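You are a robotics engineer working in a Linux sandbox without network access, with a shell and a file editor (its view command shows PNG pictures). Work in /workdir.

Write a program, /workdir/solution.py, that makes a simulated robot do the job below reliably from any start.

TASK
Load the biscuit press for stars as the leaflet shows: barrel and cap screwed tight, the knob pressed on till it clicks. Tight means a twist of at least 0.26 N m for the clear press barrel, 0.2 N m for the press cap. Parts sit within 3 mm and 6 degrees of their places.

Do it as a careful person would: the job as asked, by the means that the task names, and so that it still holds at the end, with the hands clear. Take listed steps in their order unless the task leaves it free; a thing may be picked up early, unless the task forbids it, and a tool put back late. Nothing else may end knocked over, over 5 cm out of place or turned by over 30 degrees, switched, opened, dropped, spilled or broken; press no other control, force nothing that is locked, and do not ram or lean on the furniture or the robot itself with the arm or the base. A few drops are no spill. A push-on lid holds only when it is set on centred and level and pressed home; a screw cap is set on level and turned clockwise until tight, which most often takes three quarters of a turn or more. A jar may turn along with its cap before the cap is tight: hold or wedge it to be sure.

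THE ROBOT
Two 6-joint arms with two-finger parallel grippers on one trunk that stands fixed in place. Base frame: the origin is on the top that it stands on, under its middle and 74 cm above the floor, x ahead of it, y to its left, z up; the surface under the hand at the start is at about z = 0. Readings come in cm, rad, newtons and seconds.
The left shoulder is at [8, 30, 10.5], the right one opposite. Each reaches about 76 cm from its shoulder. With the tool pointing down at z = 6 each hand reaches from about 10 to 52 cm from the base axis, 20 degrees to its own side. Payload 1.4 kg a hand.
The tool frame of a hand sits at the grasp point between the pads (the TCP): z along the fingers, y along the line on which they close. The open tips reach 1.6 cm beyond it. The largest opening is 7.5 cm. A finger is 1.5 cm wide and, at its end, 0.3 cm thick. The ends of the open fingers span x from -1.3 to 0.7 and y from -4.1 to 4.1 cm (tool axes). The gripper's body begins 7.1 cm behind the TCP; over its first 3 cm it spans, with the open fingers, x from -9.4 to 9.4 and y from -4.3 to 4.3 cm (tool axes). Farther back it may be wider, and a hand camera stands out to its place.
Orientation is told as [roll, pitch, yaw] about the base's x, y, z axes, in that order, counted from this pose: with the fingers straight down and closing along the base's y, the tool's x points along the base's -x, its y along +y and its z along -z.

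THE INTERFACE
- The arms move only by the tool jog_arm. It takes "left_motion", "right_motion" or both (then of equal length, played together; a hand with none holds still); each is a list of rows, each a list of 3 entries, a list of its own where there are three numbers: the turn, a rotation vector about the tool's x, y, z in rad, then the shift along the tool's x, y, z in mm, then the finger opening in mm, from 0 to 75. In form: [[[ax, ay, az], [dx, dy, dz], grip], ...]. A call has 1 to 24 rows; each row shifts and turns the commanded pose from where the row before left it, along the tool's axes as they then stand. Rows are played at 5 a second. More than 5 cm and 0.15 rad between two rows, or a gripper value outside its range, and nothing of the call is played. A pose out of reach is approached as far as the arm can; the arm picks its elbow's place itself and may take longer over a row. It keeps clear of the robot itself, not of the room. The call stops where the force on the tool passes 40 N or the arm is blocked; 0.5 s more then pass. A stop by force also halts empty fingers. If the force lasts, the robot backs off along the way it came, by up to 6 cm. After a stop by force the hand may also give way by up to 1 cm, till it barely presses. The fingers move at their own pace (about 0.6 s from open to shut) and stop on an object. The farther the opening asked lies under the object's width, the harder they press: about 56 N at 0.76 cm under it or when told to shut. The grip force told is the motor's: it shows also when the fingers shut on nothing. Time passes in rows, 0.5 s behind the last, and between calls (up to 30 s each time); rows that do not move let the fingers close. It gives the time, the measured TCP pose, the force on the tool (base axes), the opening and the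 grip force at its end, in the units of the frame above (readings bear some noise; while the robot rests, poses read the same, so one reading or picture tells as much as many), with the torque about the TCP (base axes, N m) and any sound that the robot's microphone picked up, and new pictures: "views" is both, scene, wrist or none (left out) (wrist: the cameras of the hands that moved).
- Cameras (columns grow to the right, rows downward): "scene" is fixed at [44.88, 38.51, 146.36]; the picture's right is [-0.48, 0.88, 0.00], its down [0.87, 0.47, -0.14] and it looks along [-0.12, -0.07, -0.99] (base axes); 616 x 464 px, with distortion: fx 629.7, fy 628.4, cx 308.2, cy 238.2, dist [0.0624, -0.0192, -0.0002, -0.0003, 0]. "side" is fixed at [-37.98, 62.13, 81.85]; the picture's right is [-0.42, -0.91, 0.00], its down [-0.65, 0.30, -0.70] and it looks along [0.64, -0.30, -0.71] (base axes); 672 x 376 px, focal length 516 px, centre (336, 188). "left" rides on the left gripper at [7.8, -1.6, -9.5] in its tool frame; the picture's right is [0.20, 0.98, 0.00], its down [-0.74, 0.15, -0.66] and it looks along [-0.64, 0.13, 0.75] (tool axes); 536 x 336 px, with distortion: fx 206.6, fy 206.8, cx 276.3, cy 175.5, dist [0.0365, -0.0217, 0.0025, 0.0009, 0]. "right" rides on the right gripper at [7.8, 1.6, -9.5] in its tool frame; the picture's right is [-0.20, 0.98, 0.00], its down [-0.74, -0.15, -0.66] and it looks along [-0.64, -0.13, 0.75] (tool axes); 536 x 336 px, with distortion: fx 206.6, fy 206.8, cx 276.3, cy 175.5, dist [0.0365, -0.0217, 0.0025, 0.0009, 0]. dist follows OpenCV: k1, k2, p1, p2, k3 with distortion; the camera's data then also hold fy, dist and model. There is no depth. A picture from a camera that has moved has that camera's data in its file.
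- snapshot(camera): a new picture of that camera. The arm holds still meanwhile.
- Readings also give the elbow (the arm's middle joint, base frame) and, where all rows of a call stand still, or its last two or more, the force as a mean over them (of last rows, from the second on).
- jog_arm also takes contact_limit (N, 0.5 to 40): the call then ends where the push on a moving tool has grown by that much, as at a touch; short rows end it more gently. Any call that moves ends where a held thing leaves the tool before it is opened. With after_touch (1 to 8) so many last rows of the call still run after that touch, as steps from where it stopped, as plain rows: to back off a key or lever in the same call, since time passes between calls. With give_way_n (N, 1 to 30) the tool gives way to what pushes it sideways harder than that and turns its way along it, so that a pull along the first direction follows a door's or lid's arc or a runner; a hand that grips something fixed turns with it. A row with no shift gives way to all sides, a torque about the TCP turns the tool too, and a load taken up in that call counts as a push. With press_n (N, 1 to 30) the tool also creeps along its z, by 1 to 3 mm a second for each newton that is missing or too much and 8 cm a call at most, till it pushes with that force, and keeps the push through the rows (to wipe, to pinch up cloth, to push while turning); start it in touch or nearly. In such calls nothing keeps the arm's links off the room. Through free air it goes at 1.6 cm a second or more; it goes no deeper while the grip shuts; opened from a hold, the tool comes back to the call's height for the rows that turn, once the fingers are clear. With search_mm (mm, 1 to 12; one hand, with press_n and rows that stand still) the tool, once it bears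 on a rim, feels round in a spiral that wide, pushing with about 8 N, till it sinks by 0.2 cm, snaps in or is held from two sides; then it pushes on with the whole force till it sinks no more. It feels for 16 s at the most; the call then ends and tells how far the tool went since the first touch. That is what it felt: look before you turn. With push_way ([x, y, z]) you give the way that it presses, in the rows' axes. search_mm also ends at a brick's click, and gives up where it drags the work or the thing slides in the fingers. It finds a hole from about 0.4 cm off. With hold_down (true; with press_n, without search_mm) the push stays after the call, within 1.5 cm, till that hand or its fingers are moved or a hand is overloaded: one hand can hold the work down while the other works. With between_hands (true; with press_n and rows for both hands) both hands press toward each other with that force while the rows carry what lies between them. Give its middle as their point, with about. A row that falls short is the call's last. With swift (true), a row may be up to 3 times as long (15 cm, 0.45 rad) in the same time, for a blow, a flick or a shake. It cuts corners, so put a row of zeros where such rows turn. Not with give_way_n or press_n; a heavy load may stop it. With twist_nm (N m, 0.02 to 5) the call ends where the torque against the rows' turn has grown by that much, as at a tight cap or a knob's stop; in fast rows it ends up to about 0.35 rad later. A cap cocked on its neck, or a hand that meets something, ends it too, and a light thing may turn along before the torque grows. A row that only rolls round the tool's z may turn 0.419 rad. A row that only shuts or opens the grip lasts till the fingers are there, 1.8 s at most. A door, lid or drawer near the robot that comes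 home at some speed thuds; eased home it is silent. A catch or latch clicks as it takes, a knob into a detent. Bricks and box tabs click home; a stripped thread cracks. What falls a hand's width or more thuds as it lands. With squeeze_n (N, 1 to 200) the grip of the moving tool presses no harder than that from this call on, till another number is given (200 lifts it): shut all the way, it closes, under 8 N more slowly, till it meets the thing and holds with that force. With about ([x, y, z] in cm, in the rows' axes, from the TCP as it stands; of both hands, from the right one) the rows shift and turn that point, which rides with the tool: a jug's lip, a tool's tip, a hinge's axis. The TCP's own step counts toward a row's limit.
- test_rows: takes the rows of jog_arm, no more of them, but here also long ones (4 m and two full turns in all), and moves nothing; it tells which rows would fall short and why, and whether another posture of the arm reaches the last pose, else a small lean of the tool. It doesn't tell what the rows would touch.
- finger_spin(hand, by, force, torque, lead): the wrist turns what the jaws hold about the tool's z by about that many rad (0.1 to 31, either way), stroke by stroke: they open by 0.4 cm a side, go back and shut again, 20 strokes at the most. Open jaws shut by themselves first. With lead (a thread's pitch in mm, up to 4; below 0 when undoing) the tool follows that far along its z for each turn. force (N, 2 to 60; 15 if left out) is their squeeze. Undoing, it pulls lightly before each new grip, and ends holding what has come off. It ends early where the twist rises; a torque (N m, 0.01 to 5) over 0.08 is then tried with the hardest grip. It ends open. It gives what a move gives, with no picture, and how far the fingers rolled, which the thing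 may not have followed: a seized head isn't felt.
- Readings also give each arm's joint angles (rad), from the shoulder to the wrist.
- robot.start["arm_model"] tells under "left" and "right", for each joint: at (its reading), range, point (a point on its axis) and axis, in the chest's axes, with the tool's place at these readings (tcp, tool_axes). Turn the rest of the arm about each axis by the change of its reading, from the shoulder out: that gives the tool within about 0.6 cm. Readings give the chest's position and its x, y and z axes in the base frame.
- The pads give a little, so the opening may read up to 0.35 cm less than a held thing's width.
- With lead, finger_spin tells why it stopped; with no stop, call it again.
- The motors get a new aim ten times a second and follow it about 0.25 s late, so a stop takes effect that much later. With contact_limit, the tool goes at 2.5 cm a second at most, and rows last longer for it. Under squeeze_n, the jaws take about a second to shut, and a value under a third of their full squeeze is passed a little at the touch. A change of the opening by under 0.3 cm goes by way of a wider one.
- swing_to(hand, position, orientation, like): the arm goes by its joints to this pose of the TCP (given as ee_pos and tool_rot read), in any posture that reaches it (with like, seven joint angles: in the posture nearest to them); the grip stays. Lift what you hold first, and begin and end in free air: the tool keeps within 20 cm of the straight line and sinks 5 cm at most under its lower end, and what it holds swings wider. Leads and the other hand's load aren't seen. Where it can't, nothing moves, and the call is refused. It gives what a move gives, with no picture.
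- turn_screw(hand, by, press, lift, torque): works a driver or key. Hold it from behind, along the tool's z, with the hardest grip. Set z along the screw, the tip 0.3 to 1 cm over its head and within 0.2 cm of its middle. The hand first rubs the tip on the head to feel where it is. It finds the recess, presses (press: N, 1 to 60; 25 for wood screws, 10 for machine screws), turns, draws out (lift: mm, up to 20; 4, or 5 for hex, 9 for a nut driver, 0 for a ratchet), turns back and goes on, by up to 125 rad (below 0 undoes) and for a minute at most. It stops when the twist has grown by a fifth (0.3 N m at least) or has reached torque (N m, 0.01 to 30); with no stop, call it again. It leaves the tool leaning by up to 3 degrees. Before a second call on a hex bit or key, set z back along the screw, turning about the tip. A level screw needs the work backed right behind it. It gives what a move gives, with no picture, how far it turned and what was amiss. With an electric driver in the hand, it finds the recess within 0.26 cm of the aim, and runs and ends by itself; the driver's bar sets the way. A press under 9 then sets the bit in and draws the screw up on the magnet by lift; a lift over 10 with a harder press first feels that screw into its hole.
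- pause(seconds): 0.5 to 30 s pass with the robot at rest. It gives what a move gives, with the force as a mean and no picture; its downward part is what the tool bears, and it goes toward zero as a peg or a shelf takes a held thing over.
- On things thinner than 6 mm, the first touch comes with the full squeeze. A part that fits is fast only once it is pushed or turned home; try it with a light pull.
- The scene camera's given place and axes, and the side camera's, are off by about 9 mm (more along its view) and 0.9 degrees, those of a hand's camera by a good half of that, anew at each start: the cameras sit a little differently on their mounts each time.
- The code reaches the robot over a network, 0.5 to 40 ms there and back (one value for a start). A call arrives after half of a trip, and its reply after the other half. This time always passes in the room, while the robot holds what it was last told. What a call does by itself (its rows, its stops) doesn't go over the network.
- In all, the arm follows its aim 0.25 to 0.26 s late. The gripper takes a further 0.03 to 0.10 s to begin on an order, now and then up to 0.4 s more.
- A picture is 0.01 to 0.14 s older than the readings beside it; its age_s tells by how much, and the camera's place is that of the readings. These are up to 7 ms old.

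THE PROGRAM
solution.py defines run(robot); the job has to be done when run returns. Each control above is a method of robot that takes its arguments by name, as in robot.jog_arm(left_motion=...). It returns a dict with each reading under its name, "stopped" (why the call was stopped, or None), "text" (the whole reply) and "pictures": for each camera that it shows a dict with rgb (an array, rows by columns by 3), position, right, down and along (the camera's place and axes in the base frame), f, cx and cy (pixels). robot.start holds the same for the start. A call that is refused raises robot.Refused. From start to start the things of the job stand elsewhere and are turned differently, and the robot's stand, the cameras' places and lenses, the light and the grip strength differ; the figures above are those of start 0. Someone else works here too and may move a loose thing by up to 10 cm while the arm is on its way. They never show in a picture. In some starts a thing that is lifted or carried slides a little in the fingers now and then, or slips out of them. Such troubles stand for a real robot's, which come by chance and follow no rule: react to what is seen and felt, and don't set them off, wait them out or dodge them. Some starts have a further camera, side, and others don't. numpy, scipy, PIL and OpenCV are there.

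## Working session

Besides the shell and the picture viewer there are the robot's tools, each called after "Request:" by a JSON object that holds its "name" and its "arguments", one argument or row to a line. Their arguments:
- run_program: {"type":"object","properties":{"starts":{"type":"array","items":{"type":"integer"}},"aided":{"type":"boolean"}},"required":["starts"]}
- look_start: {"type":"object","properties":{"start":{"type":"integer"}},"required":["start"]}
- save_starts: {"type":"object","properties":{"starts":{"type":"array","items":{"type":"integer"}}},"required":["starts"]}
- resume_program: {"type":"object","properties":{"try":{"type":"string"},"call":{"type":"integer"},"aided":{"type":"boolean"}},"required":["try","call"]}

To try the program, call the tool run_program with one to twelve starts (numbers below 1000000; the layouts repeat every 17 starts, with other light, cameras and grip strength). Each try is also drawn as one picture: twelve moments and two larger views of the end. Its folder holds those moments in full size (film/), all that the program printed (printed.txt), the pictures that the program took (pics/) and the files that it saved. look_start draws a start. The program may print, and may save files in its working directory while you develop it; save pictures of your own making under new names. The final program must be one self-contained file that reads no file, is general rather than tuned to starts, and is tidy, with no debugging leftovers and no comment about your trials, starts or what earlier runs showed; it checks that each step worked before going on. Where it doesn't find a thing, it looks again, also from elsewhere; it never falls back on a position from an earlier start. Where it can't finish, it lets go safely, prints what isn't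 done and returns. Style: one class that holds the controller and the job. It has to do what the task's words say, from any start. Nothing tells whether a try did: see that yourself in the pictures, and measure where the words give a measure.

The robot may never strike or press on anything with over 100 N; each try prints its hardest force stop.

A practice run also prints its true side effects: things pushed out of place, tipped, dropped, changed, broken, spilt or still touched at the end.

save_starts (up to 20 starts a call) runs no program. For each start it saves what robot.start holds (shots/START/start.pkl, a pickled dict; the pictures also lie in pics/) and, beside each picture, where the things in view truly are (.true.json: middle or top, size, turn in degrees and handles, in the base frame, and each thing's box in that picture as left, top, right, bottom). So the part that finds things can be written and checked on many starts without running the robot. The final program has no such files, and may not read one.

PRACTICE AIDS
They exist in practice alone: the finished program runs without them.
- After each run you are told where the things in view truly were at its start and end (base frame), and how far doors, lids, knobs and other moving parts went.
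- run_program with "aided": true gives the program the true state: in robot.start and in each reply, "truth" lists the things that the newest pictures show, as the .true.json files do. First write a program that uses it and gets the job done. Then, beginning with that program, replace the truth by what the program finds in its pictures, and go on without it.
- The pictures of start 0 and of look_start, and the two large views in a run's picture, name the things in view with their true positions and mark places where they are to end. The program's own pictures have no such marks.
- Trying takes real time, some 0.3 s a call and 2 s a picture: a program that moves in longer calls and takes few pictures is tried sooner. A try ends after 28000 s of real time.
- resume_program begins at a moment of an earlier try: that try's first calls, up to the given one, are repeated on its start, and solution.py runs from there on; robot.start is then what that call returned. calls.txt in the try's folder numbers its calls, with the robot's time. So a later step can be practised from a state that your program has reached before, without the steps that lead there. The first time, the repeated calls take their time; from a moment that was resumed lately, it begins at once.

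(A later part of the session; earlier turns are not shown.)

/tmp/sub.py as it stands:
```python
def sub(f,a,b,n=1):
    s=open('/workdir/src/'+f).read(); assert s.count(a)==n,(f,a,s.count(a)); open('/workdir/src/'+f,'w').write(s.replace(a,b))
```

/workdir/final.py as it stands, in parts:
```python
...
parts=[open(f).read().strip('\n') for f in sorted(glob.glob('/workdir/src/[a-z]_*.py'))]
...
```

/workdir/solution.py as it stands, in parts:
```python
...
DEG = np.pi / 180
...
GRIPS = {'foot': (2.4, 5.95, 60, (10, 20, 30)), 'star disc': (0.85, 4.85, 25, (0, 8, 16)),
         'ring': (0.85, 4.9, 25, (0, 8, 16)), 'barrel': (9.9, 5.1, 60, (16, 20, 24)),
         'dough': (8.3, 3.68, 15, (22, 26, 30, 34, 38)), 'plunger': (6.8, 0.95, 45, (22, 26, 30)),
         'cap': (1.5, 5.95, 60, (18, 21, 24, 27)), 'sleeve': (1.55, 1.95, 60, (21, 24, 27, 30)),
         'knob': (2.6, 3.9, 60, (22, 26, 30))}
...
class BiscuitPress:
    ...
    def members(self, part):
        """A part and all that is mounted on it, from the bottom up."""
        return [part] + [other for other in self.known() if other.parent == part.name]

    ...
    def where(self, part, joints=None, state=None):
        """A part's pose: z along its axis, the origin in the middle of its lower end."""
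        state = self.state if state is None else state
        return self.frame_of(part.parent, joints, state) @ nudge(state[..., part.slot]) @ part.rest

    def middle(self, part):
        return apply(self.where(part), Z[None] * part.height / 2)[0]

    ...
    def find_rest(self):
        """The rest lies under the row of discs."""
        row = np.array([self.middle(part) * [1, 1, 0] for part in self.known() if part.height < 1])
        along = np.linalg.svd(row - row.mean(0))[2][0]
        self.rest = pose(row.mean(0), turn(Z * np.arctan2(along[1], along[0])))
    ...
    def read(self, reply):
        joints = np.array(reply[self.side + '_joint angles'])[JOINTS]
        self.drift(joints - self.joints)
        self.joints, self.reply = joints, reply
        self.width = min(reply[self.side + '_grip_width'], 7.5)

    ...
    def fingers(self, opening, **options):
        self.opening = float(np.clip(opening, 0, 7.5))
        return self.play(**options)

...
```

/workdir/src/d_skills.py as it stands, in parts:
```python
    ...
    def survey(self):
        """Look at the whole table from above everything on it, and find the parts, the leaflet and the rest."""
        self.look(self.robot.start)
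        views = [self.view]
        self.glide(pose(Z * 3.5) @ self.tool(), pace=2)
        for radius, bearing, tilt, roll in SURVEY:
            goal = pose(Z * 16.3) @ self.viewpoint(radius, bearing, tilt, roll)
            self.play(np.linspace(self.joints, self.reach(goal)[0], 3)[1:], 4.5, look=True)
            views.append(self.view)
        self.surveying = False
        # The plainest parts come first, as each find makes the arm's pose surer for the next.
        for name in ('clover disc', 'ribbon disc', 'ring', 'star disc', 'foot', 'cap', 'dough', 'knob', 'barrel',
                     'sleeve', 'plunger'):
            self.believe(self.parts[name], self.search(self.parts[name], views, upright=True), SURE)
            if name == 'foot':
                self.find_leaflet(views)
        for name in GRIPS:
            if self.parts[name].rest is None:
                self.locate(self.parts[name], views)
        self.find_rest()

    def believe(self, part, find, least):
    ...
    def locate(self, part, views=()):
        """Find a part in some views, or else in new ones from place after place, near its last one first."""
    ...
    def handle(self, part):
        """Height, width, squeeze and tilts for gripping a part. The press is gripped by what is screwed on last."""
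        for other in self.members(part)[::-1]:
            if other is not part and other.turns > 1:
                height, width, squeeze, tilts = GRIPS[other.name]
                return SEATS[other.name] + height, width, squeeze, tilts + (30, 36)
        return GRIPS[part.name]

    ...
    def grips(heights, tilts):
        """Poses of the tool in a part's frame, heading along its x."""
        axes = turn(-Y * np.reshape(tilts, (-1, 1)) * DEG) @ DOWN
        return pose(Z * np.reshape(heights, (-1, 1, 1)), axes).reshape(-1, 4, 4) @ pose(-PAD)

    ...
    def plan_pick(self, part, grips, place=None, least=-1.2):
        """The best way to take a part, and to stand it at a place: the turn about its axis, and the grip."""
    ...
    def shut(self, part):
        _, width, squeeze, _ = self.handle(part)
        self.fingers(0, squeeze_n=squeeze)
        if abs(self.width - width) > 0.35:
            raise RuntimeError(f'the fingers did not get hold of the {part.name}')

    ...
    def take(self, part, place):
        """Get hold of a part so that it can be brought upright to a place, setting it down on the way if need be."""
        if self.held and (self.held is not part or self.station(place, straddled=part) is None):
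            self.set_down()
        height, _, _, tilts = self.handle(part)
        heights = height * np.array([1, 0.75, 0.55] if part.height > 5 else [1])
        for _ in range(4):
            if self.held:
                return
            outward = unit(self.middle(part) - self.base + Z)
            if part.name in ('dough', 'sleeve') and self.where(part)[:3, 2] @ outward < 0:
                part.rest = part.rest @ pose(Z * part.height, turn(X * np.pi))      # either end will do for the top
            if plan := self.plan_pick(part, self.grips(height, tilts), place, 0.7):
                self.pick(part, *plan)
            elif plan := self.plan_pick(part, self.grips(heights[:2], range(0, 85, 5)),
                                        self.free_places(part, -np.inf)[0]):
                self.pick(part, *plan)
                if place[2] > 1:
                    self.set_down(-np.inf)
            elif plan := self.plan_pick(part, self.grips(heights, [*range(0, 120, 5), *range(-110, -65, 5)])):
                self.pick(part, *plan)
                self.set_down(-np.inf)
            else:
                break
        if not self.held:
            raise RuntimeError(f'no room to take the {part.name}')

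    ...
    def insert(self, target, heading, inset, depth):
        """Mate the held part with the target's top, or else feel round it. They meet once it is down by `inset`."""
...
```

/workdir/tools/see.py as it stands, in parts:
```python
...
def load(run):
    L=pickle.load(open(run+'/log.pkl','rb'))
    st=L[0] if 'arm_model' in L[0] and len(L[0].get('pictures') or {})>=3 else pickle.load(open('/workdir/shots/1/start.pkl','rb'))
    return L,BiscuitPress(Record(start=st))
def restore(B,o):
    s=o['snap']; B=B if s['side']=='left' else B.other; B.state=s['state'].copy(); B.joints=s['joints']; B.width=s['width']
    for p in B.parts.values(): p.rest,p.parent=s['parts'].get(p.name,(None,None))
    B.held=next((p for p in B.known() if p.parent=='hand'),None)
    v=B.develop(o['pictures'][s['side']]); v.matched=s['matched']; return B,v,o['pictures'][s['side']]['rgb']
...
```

View /workdir/out/m.png

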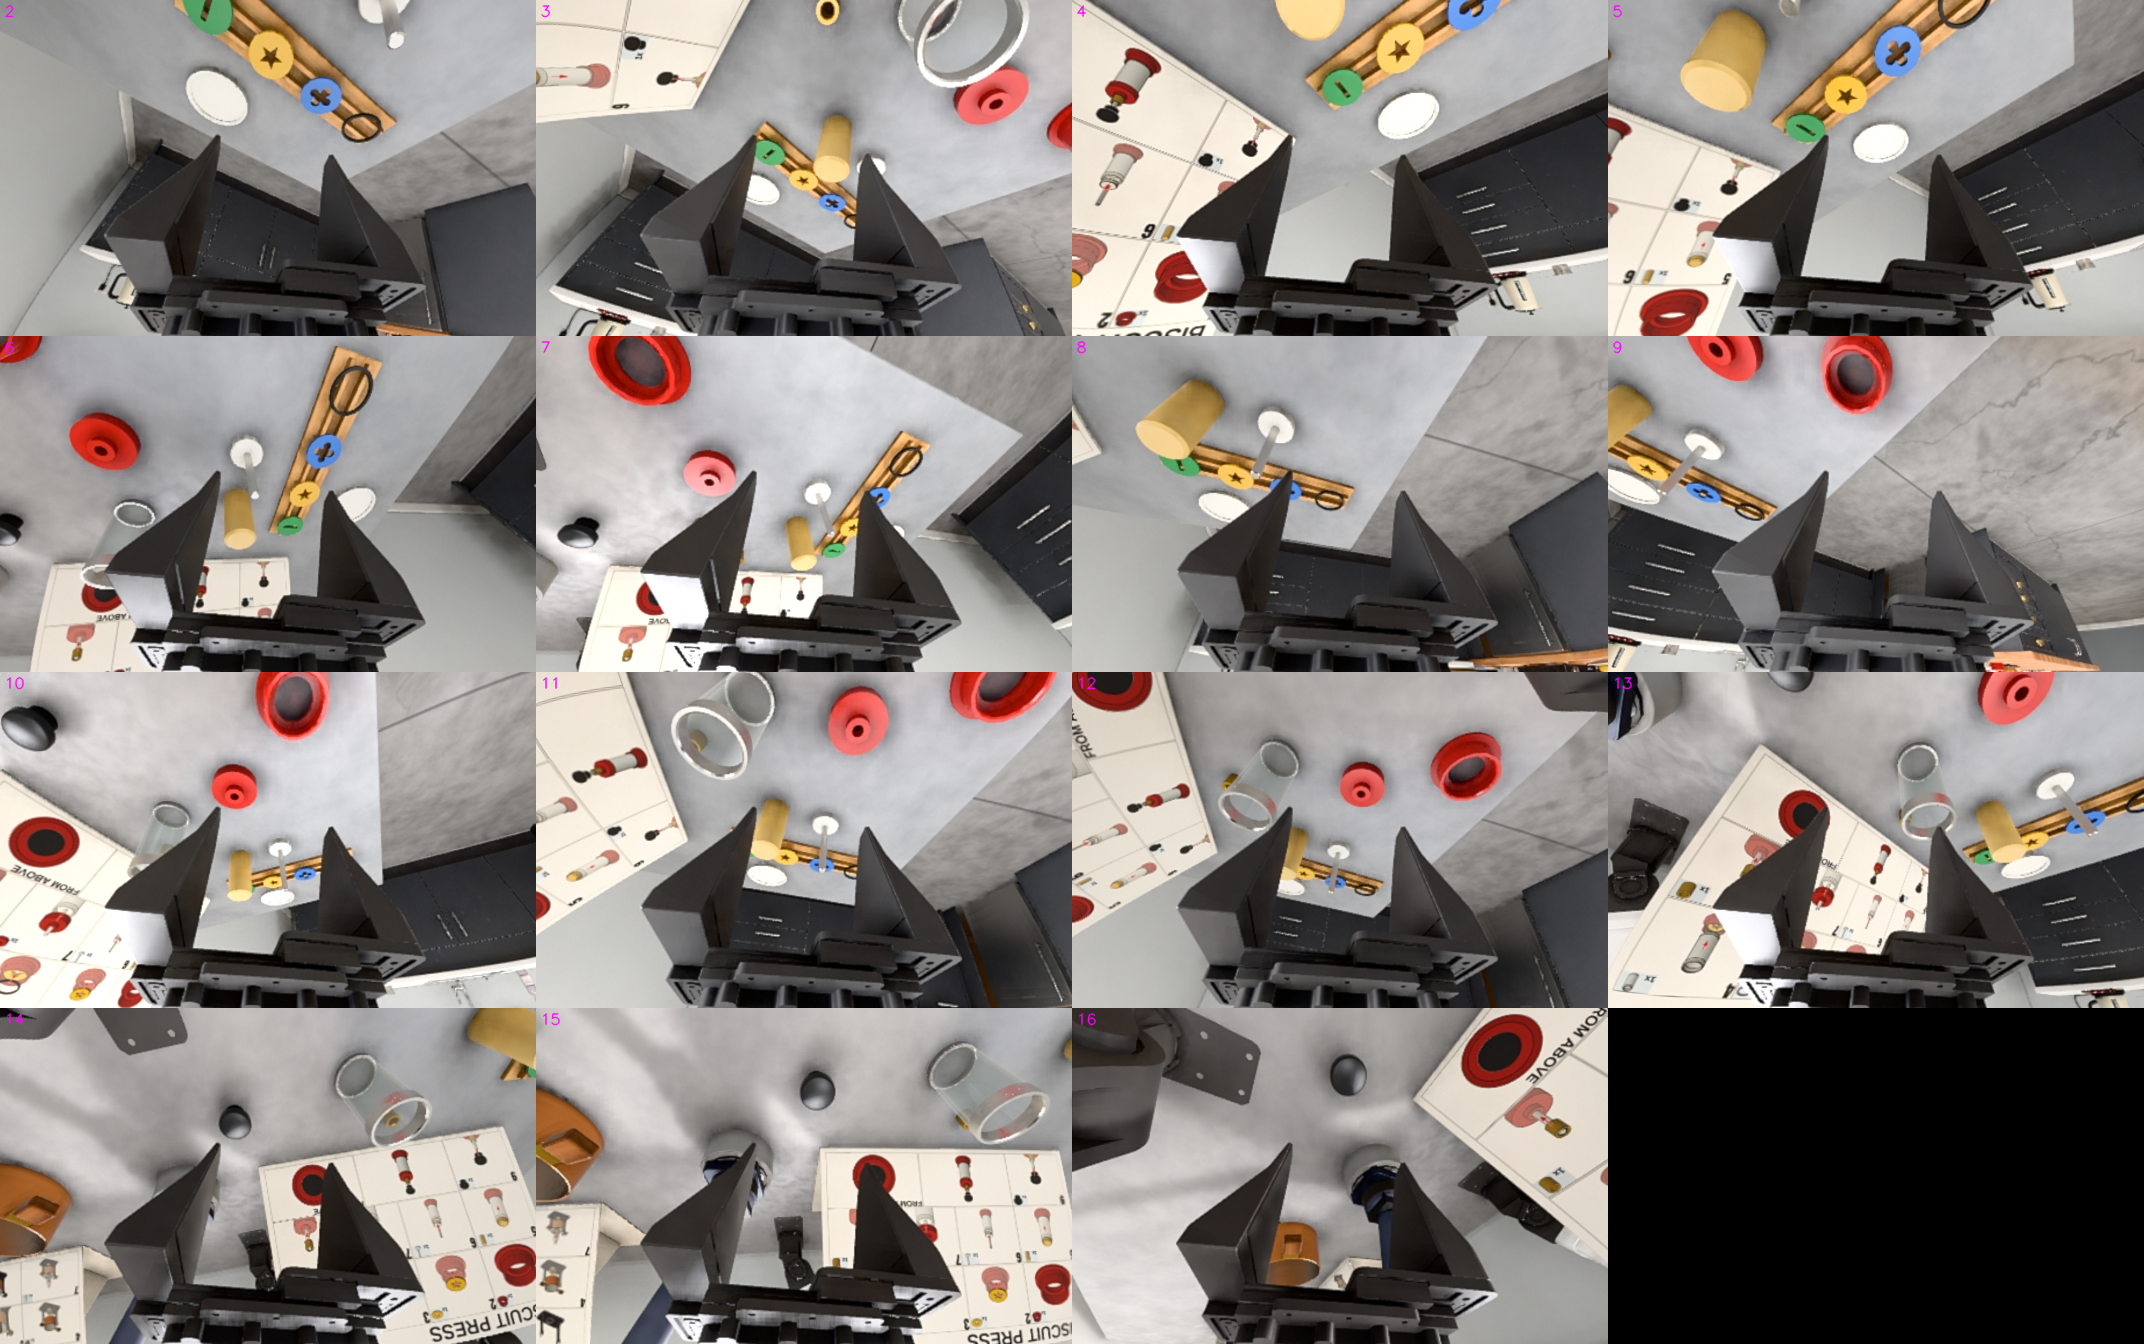

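```bash
cd /workdir && python3 - <<'EOF'
exec(open('/tmp/sub.py').read())
S='d_skills.py'
sub(S,'''        for name in GRIPS:
            if self.parts[name].rest is None:
                self.locate(self.parts[name], views)
        self.find_rest()
''','''        for names in (('star disc', 'ring'), GRIPS):
            for name in names:
                if self.parts[name].rest is None:
                    self.locate(self.parts[name], views)
            self.find_rest()
''')
sub(S,'''[1, 0.75, 0.55] if part.height > 5 else [1])''','''[1, 0.75, 0.55, 0.33] if height > 5 else [1])''')
sub(S,'''        _, width, squeeze, _ = self.handle(part)
        self.fingers(0, squeeze_n=squeeze)
        if abs(self.width - width) > 0.35:
''','''        self.fingers(0, squeeze_n=self.handle(part)[2])
        if all(abs(self.width - GRIPS[body.name][1]) > 0.35 for body in self.members(part) if body is part or body.turns):
''')
EOF
cat > /tmp/blk.py <<'EOF'
import sys,time; sys.path.insert(0,'/workdir/tools')
from see import *
np.set_printoptions(precision=2,suppress=True,linewidth=220)
L,B=load('runs/042_start5'); d=pickle.load(open('runs/042_start5/ck_cap_screwed.pkl','rb'))[0]; B.leaflet,B.rest=d['leaflet'],d['rest']
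B.allowed=lambda *a:True
restore(B,L[max(i for i,o in enumerate(L[:500]) if 'snap' in o)]); p=B.parts['foot']; B.parts['cap'].turns=B.parts['barrel'].turns=3
print(B.where(p)[:3,3],B.middle(B.parts['cap']))
for h in (13.7,10.3,7.5,4.5,2.4):
    t=time.time(); r=B.plan_pick(p,B.grips(h,[*range(0,120,5),*range(-110,-65,5)])); print(h,r and (np.arctan2(r[1][0,2],-r[1][2,2])/DEG),time.time()-t)
EOF
python3 /tmp/blk.py; python3 final.py; awk 'length>120{print FILENAME": "FNR}' solution.py
```

```text
[18.   15.4   3.71] [12.16 27.71  2.99]
13.7 None 0.6635730266571045
10.3 None 0.6472976207733154
7.5 -99.99999999999999 0.6200366020202637
4.5 -110.00000000000001 0.5755741596221924
2.4 -105.0 0.5710327625274658
1669 lines
solution.py: 1138
```

```bash
cd /workdir && grep -n "GRIPS\[body.name\]\[1\]" src/d_skills.py && awk 'length>120 {print FILENAME": "FNR": "$0}' solution.py && cat /tmp/sub.py && cat final.py
```

```text
201:        if all(abs(self.width - GRIPS[body.name][1]) > 0.35 for body in self.members(part) if body is part or body.turns):
solution.py: 1138:         if all(abs(self.width - GRIPS[body.name][1]) > 0.35 for body in self.members(part) if body is part or body.turns):
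def sub(f,a,b,n=1):
    s=open('/workdir/src/'+f).read(); assert s.count(a)==n,(f,a,s.count(a)); open('/workdir/src/'+f,'w').write(s.replace(a,b))
import glob,re,ast
parts=[open(f).read().strip('\n') for f in sorted(glob.glob('/workdir/src/[a-z]_*.py'))]
s='\n\n'.join(parts)+'\n'
s=''.join(l for l in s.splitlines(True) if not re.match(r'\s*self\.(note|tested|checkpoint)\(',l))
t=ast.parse(s)
open('/workdir/solution.py','w').write(s)
names=[n.id for n in ast.walk(t) if isinstance(n,ast.Name) and isinstance(n.ctx,ast.Load)]+[n.attr for n in ast.walk(t) if isinstance(n,ast.Attribute) and isinstance(n.ctx,ast.Load)]
for n in ast.walk(t):
    if isinstance(n,ast.FunctionDef):
        if n.name not in names and n.name not in('run','__init__'): print('unused function',n.name)
        loads={m.id for m in ast.walk(n) if isinstance(m,ast.Name) and isinstance(m.ctx,ast.Load)}
        for m in ast.walk(n):
            if isinstance(m,ast.Name) and isinstance(m.ctx,ast.Store) and m.id not in loads and m.id!='_': print('unused local',n.name,m.id)
        for a in n.args.args:
            if a.arg not in loads and a.arg!='self': print('unused arg',n.name,a.arg)
for n in t.body:
    if isinstance(n,ast.Assign):
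        for m in ast.walk(n.targets[0]):
            if isinstance(m,ast.Name) and m.id not in names: print('unused const',m.id)
defined={n.name for n in ast.walk(t) if isinstance(n,ast.FunctionDef)}|{n.attr for n in ast.walk(t) if isinstance(n,ast.Attribute) and isinstance(n.ctx,ast.Store)}
for n in ast.walk(t):
    if isinstance(n,ast.Attribute) and isinstance(n.value,ast.Name) and n.value.id=='self':
        if n.attr not in defined: print('undefined',n.attr)
        if n.attr not in names: print('unused attr',n.attr)
print(len(s.splitlines()),'lines')
```

```bash
cd /workdir && sed -n 185,215p src/d_skills.py
```

```text
        self.doubt(self.root(part), 0.6 * self.jump(self.root(part)))
        self.travel(self.reach(goal(over + 2))[0])
        self.expect(part)
        if norm(self.middle(part) - planned) > 2:
            raise RuntimeError(f'the {part.name} has been moved')
        self.glide(goal(over + 0.4), look=True)
        self.expect(part)
        self.settle(PAD, apply(goal(over + 0.4), PAD[None])[0], fine=0.005)
        self.glide(goal(), look=True)
        self.expect(part, in_view=True)
        self.settle(PAD, apply(goal(), PAD[None])[0], fine=0.0025 if part.height > 1 else 0.0012)
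        if norm(apply(self.tool(), PAD[None]) - apply(goal(), PAD[None]))[0] > 0.6:
            raise RuntimeError(f'the fingers do not get round the {part.name}')

    def shut(self, part):
        self.fingers(0, squeeze_n=self.handle(part)[2])
        if all(abs(self.width - GRIPS[body.name][1]) > 0.35 for body in self.members(part) if body is part or body.turns):
            raise RuntimeError(f'the fingers did not get hold of the {part.name}')

    def shut_on(self, part, spin, grip):
        """Close the fingers. The pads centre the part between them, and leave it where it is otherwise."""
        before = inverse(self.tool()) @ self.where(part) @ spin
        self.shut(part)
        local = inverse(grip)
        shift = (apply(before, grip[None, :3, 3]) - apply(local, grip[None, :3, 3]))[0] * [1, 0, 1]
        self.assume(part, pose(shift) @ local, [0.12, 0.04, 0.1, 1 * DEG, 3 * DEG, 0.5 * DEG], 'hand', PAD)
        self.held, part.width = part, self.width

    def pick(self, part, spin, grip):
        part.tried.append((self.where(part) @ spin @ grip)[:3, :3])
        self.reach_for(part, spin, grip)
```

```bash
cd /workdir && cat src/e_job.py
```

```text
    # ------------------------------------------------------------------ the steps of the leaflet

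    def stand_foot(self, foot, slack=0.3):
        """See that the foot stands upright where there is room to work on it."""
        place = self.free_places(foot, slack)[0]
        if self.held is foot or norm(place - self.where(foot)[:3, 3]) > 0.5:
            self.take(foot, place)
            self.set_down(0)
        if self.where(foot)[2, 2] < 0.9:
            raise RuntimeError('the foot does not stand upright')

    def lay_in(self, part):
        """Drop a flat part into the foot, from as low as the fingertips allow."""
        foot = self.parts['foot']
        if part.parent == 'foot':
            self.flatten(part)
        else:
            heading = self.approach(part, foot)
            self.hover(foot, heading, self.above_tips() + 0.22)
            level = self.above_tips() + 0.22
            self.creep_over(lambda: self.top(foot) + level * Z, 0)
            self.lower(self.top(foot) + level * Z, 0)
            self.settle(self.grasped()[:3, 3], self.top(foot) + level * Z, fine=0.0025, height=False)
            self.leave()
        if not self.seated(part):
            raise RuntimeError(f'the {part.name} does not lie flat in the foot')

    def flatten(self, part):
        """Push a flat part that has caught on the foot's rim inward, with the fingertips just above the rim."""
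        foot = self.parts['foot']
        lean, grips = self.where(part)[:3, 2], self.grips(foot.height + 1.1, (0, 8, 16))
        across = np.arctan2(lean[1], lean[0]) + np.array([[-1], [1]]) * np.pi / 2
        spins = pose(axes=self.where(foot)[:3, :3].T @ turn(across * Z))
        index = self.best(*self.rate(self.where(foot) @ spins[:, None] @ grips, 1.5, opening=7.5, straddled=foot))
        if not index:
            raise RuntimeError(f'no room to push the {part.name} in')
        self.reach_for(foot, spins[index[0]], grips[index[1]])
        self.fingers(5.05)
        self.fingers(6.5)
        self.assume(part, pose(Z * SEATS[part.name]), [0.1, 0.1, 0.15, 2 * DEG, 2 * DEG, 0], 'foot')
        self.rise(3)

    def screw_on(self, part):
        """Set a part on its thread, screw it down on the table and tighten it between the hands."""
        foot, rod = self.parts['foot'], self.parts['plunger']
        if part.parent == 'foot':
            self.grip_in_place(part)
            self.shut(part)
        else:
            heading = self.approach(part, rod if part.name == 'cap' else foot)
            if part.name == 'cap':
                self.insert(rod, heading, 1.4, 0.6)
                self.insert(self.parts['barrel'], heading, 0, 0.4)
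            else:
                self.insert(foot, heading, 0, 0.2)
            self.held, part.turns = None, 0
            self.assume(part, pose(Z * (SEATS[part.name] + TURNS * PITCH)), [0.05, 0.05, 0.1, 0, 0, 0], 'foot')
        self.checkpoint(part.name + '_on')
        self.screw(part, max(TURNS + 0.15 - part.turns, 0.5))
        self.checkpoint(part.name + '_screwed')
        self.lift_press(part)
        twist = self.tighten()
        self.set_down()
        if twist <= TIGHT:
            raise RuntimeError(f'the {part.name} is not tight')
        print(f'The {part.name} is tight, by a twist of {twist:.2f} N m.')

    def slide_in(self, part):
        """Lower a part into the barrel, or over the rod, as far as the fingers can follow it."""
        if part.parent == 'foot':
            return
        target = self.parts['plunger' if part.name == 'sleeve' else 'barrel']
        heading = self.approach(part, target)
        self.insert(target, heading, 0, 0.6)
        level = SEATS[part.name] + 0.1
        if part.name == 'dough':
            level = max(level, self.top(target)[2] + 0.4 + self.above_tips())
        self.glide(self.bring(self.top(target) * [1, 1, 0] + level * Z, heading), pace=0.6, look=True)
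        self.note('in')
        if self.where(part)[2, 3] > level + 0.8:
            raise RuntimeError(f'the {part.name} is stuck')
        self.leave()
        if self.view.shown.get(part.name, 0) < SEEN:
            raise RuntimeError(f'the {part.name} is not seen in its seat')

    def press_on(self, knob):
        """Set the knob on the rod and push, harder and harder, till it clicks."""
        rod = self.parts['plunger']
        if knob.parent == 'foot':
            if self.clicked:
                return
            self.shut_on(knob, *self.grip_in_place(knob))
        else:
            self.insert(rod, self.approach(knob, rod), 0, 0.6)
        for push in (8, 14, 20, 26, 32):
            if not self.clicked:
                self.bear(push)
        self.note(f'pushed {self.push} {self.clicked}')
        self.bear(0)
        self.leave()
        if not self.clicked:
            raise RuntimeError('the knob has not clicked')
        print('The knob has clicked.')
        self.expect(knob, in_view=True)

    # ------------------------------------------------------------------ the job

    def unfastened(self):
        """The parts on the press that neither a thread nor the knob holds yet."""
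        members = self.members(self.parts['foot'])
        fast = [k for k, member in enumerate(members) if member.turns > 1 or member.name == 'knob' and self.clicked]
        return members[max(fast, default=0) + 1:]

    def get_clear(self):
        """Take the hands off the press, and raise the left one above everything."""
        foot = self.parts['foot']
        self.other.withdraw()
        if self.push:
            self.bear(0)
        if not self.held:
            self.fingers(max(self.opening, self.loose()))
        lowest = apply(self.tool(), self.load() if self.held else TIPS)[:, 2].min()
        close = norm((self.tool()[:3, 3] - self.middle(foot))[:2]) < 8 and self.held is not foot
        self.rise(max(12, close * self.hull(foot)[:, 2].max()) + 1.5 - lowest)

    def recover(self, part):
        """After a mishap: find the press and the part in work anew, stand the press up and see what is still on it."""
        foot = self.parts['foot']
        self.get_clear()
        if self.held is not foot:
            views = self.locate(foot)
            if self.where(foot)[2, 2] < 0.9:
                for member in self.unfastened():
                    member.done = False
            if part is not foot and part.parent is None:
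                self.locate(part, views)
        self.stand_foot(foot, slack=1.2)
        for member in self.unfastened():
            if not member.done:
                self.locate(member)

    def pending(self):
        return [name for name in GRIPS if not self.parts[name].done]

    def assemble(self):
        """Carry out the first step that is not done till none is left, trying again after mishaps."""
        steps = {'foot': self.stand_foot, 'star disc': self.lay_in, 'ring': self.lay_in, 'barrel': self.screw_on,
                 'dough': self.slide_in, 'plunger': self.slide_in, 'cap': self.screw_on, 'sleeve': self.slide_in,
                 'knob': self.press_on}
        upset = False
        while self.pending():
            try:
                if upset:
                    self.recover(self.busy)
                self.busy = part = self.parts[self.pending()[0]]
                self.checkpoint(part.name)
                steps[part.name](part)
                part.done, upset = True, False
            except (RuntimeError, self.robot.Refused) as trouble:
                self.note(f'FAILED {trouble}')
                self.busy.mishaps, upset = self.busy.mishaps + 1, True
                if self.busy.mishaps > 7:
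                    raise
                print(f'Trying the {self.busy.name} again because {trouble}.')

    def stand_back(self):
        """Set down whatever is still held, and take the hands away."""
        self.push = 0
        self.other.withdraw()
        if self.held:
            self.set_down()
        self.fingers(7.5)
        self.rise(3, look=False)
        self.travel(PARKED, look=False)

    def work(self):
        try:
            self.survey()
            self.other.get_ready(self.leaflet)
            self.assemble()
            print('The press is loaded for stars.')
        except (RuntimeError, LookupError, self.robot.Refused) as trouble:
            print(f'Stopped because {trouble}. Not done: {", ".join(self.pending())}.')
        for _ in range(3):
            try:
                return self.stand_back()
            except (RuntimeError, self.robot.Refused) as trouble:
                print(f'Could not stand back because {trouble}.')


def run(robot):
    BiscuitPress(robot).work()
```

```bash
cd /workdir && python3 - <<'E'
exec(open('/tmp/sub.py').read())
sub('d_skills.py',"""        if all(abs(self.width - GRIPS[body.name][1]) > 0.35 for body in self.members(part) if body is part or body.turns):
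""","""        widths = [GRIPS[body.name][1] for body in self.members(part) if body is part or body.turns]
        if all(abs(self.width - width) > 0.35 for width in widths):
""")
E
cat par.sh; cat build.sh; ./build.sh exp8.py; time ./par.sh tools/fake.py 4 5 | grep q3; python3 final.py; awk 'length>120' solution.py
```

```text
#!/bin/bash
# par.sh script args... : two at a time
s=$1; shift; printf '%s\n' "$@" | OMP_NUM_THREADS=1 OPENBLAS_NUM_THREADS=1 xargs -P2 -n1 python3 $s 2>&1
#!/bin/bash
cd /workdir; cat src/[a-z]_*.py tools/shim.py $1 > solution.py; python3 -m pyflakes solution.py 2>/dev/null | head; python3 -c "import ast;ast.parse(open('solution.py').read())"
5 67 41 10 100 6 [23.98 12.63] q3 0.86 fo10 
4 68 41 10 101 6 [33.94 31.94] q3 0.59 fo10 
1670 lines
real	0m6.698s
user	0m12.492s
sys	0m0.098s
```

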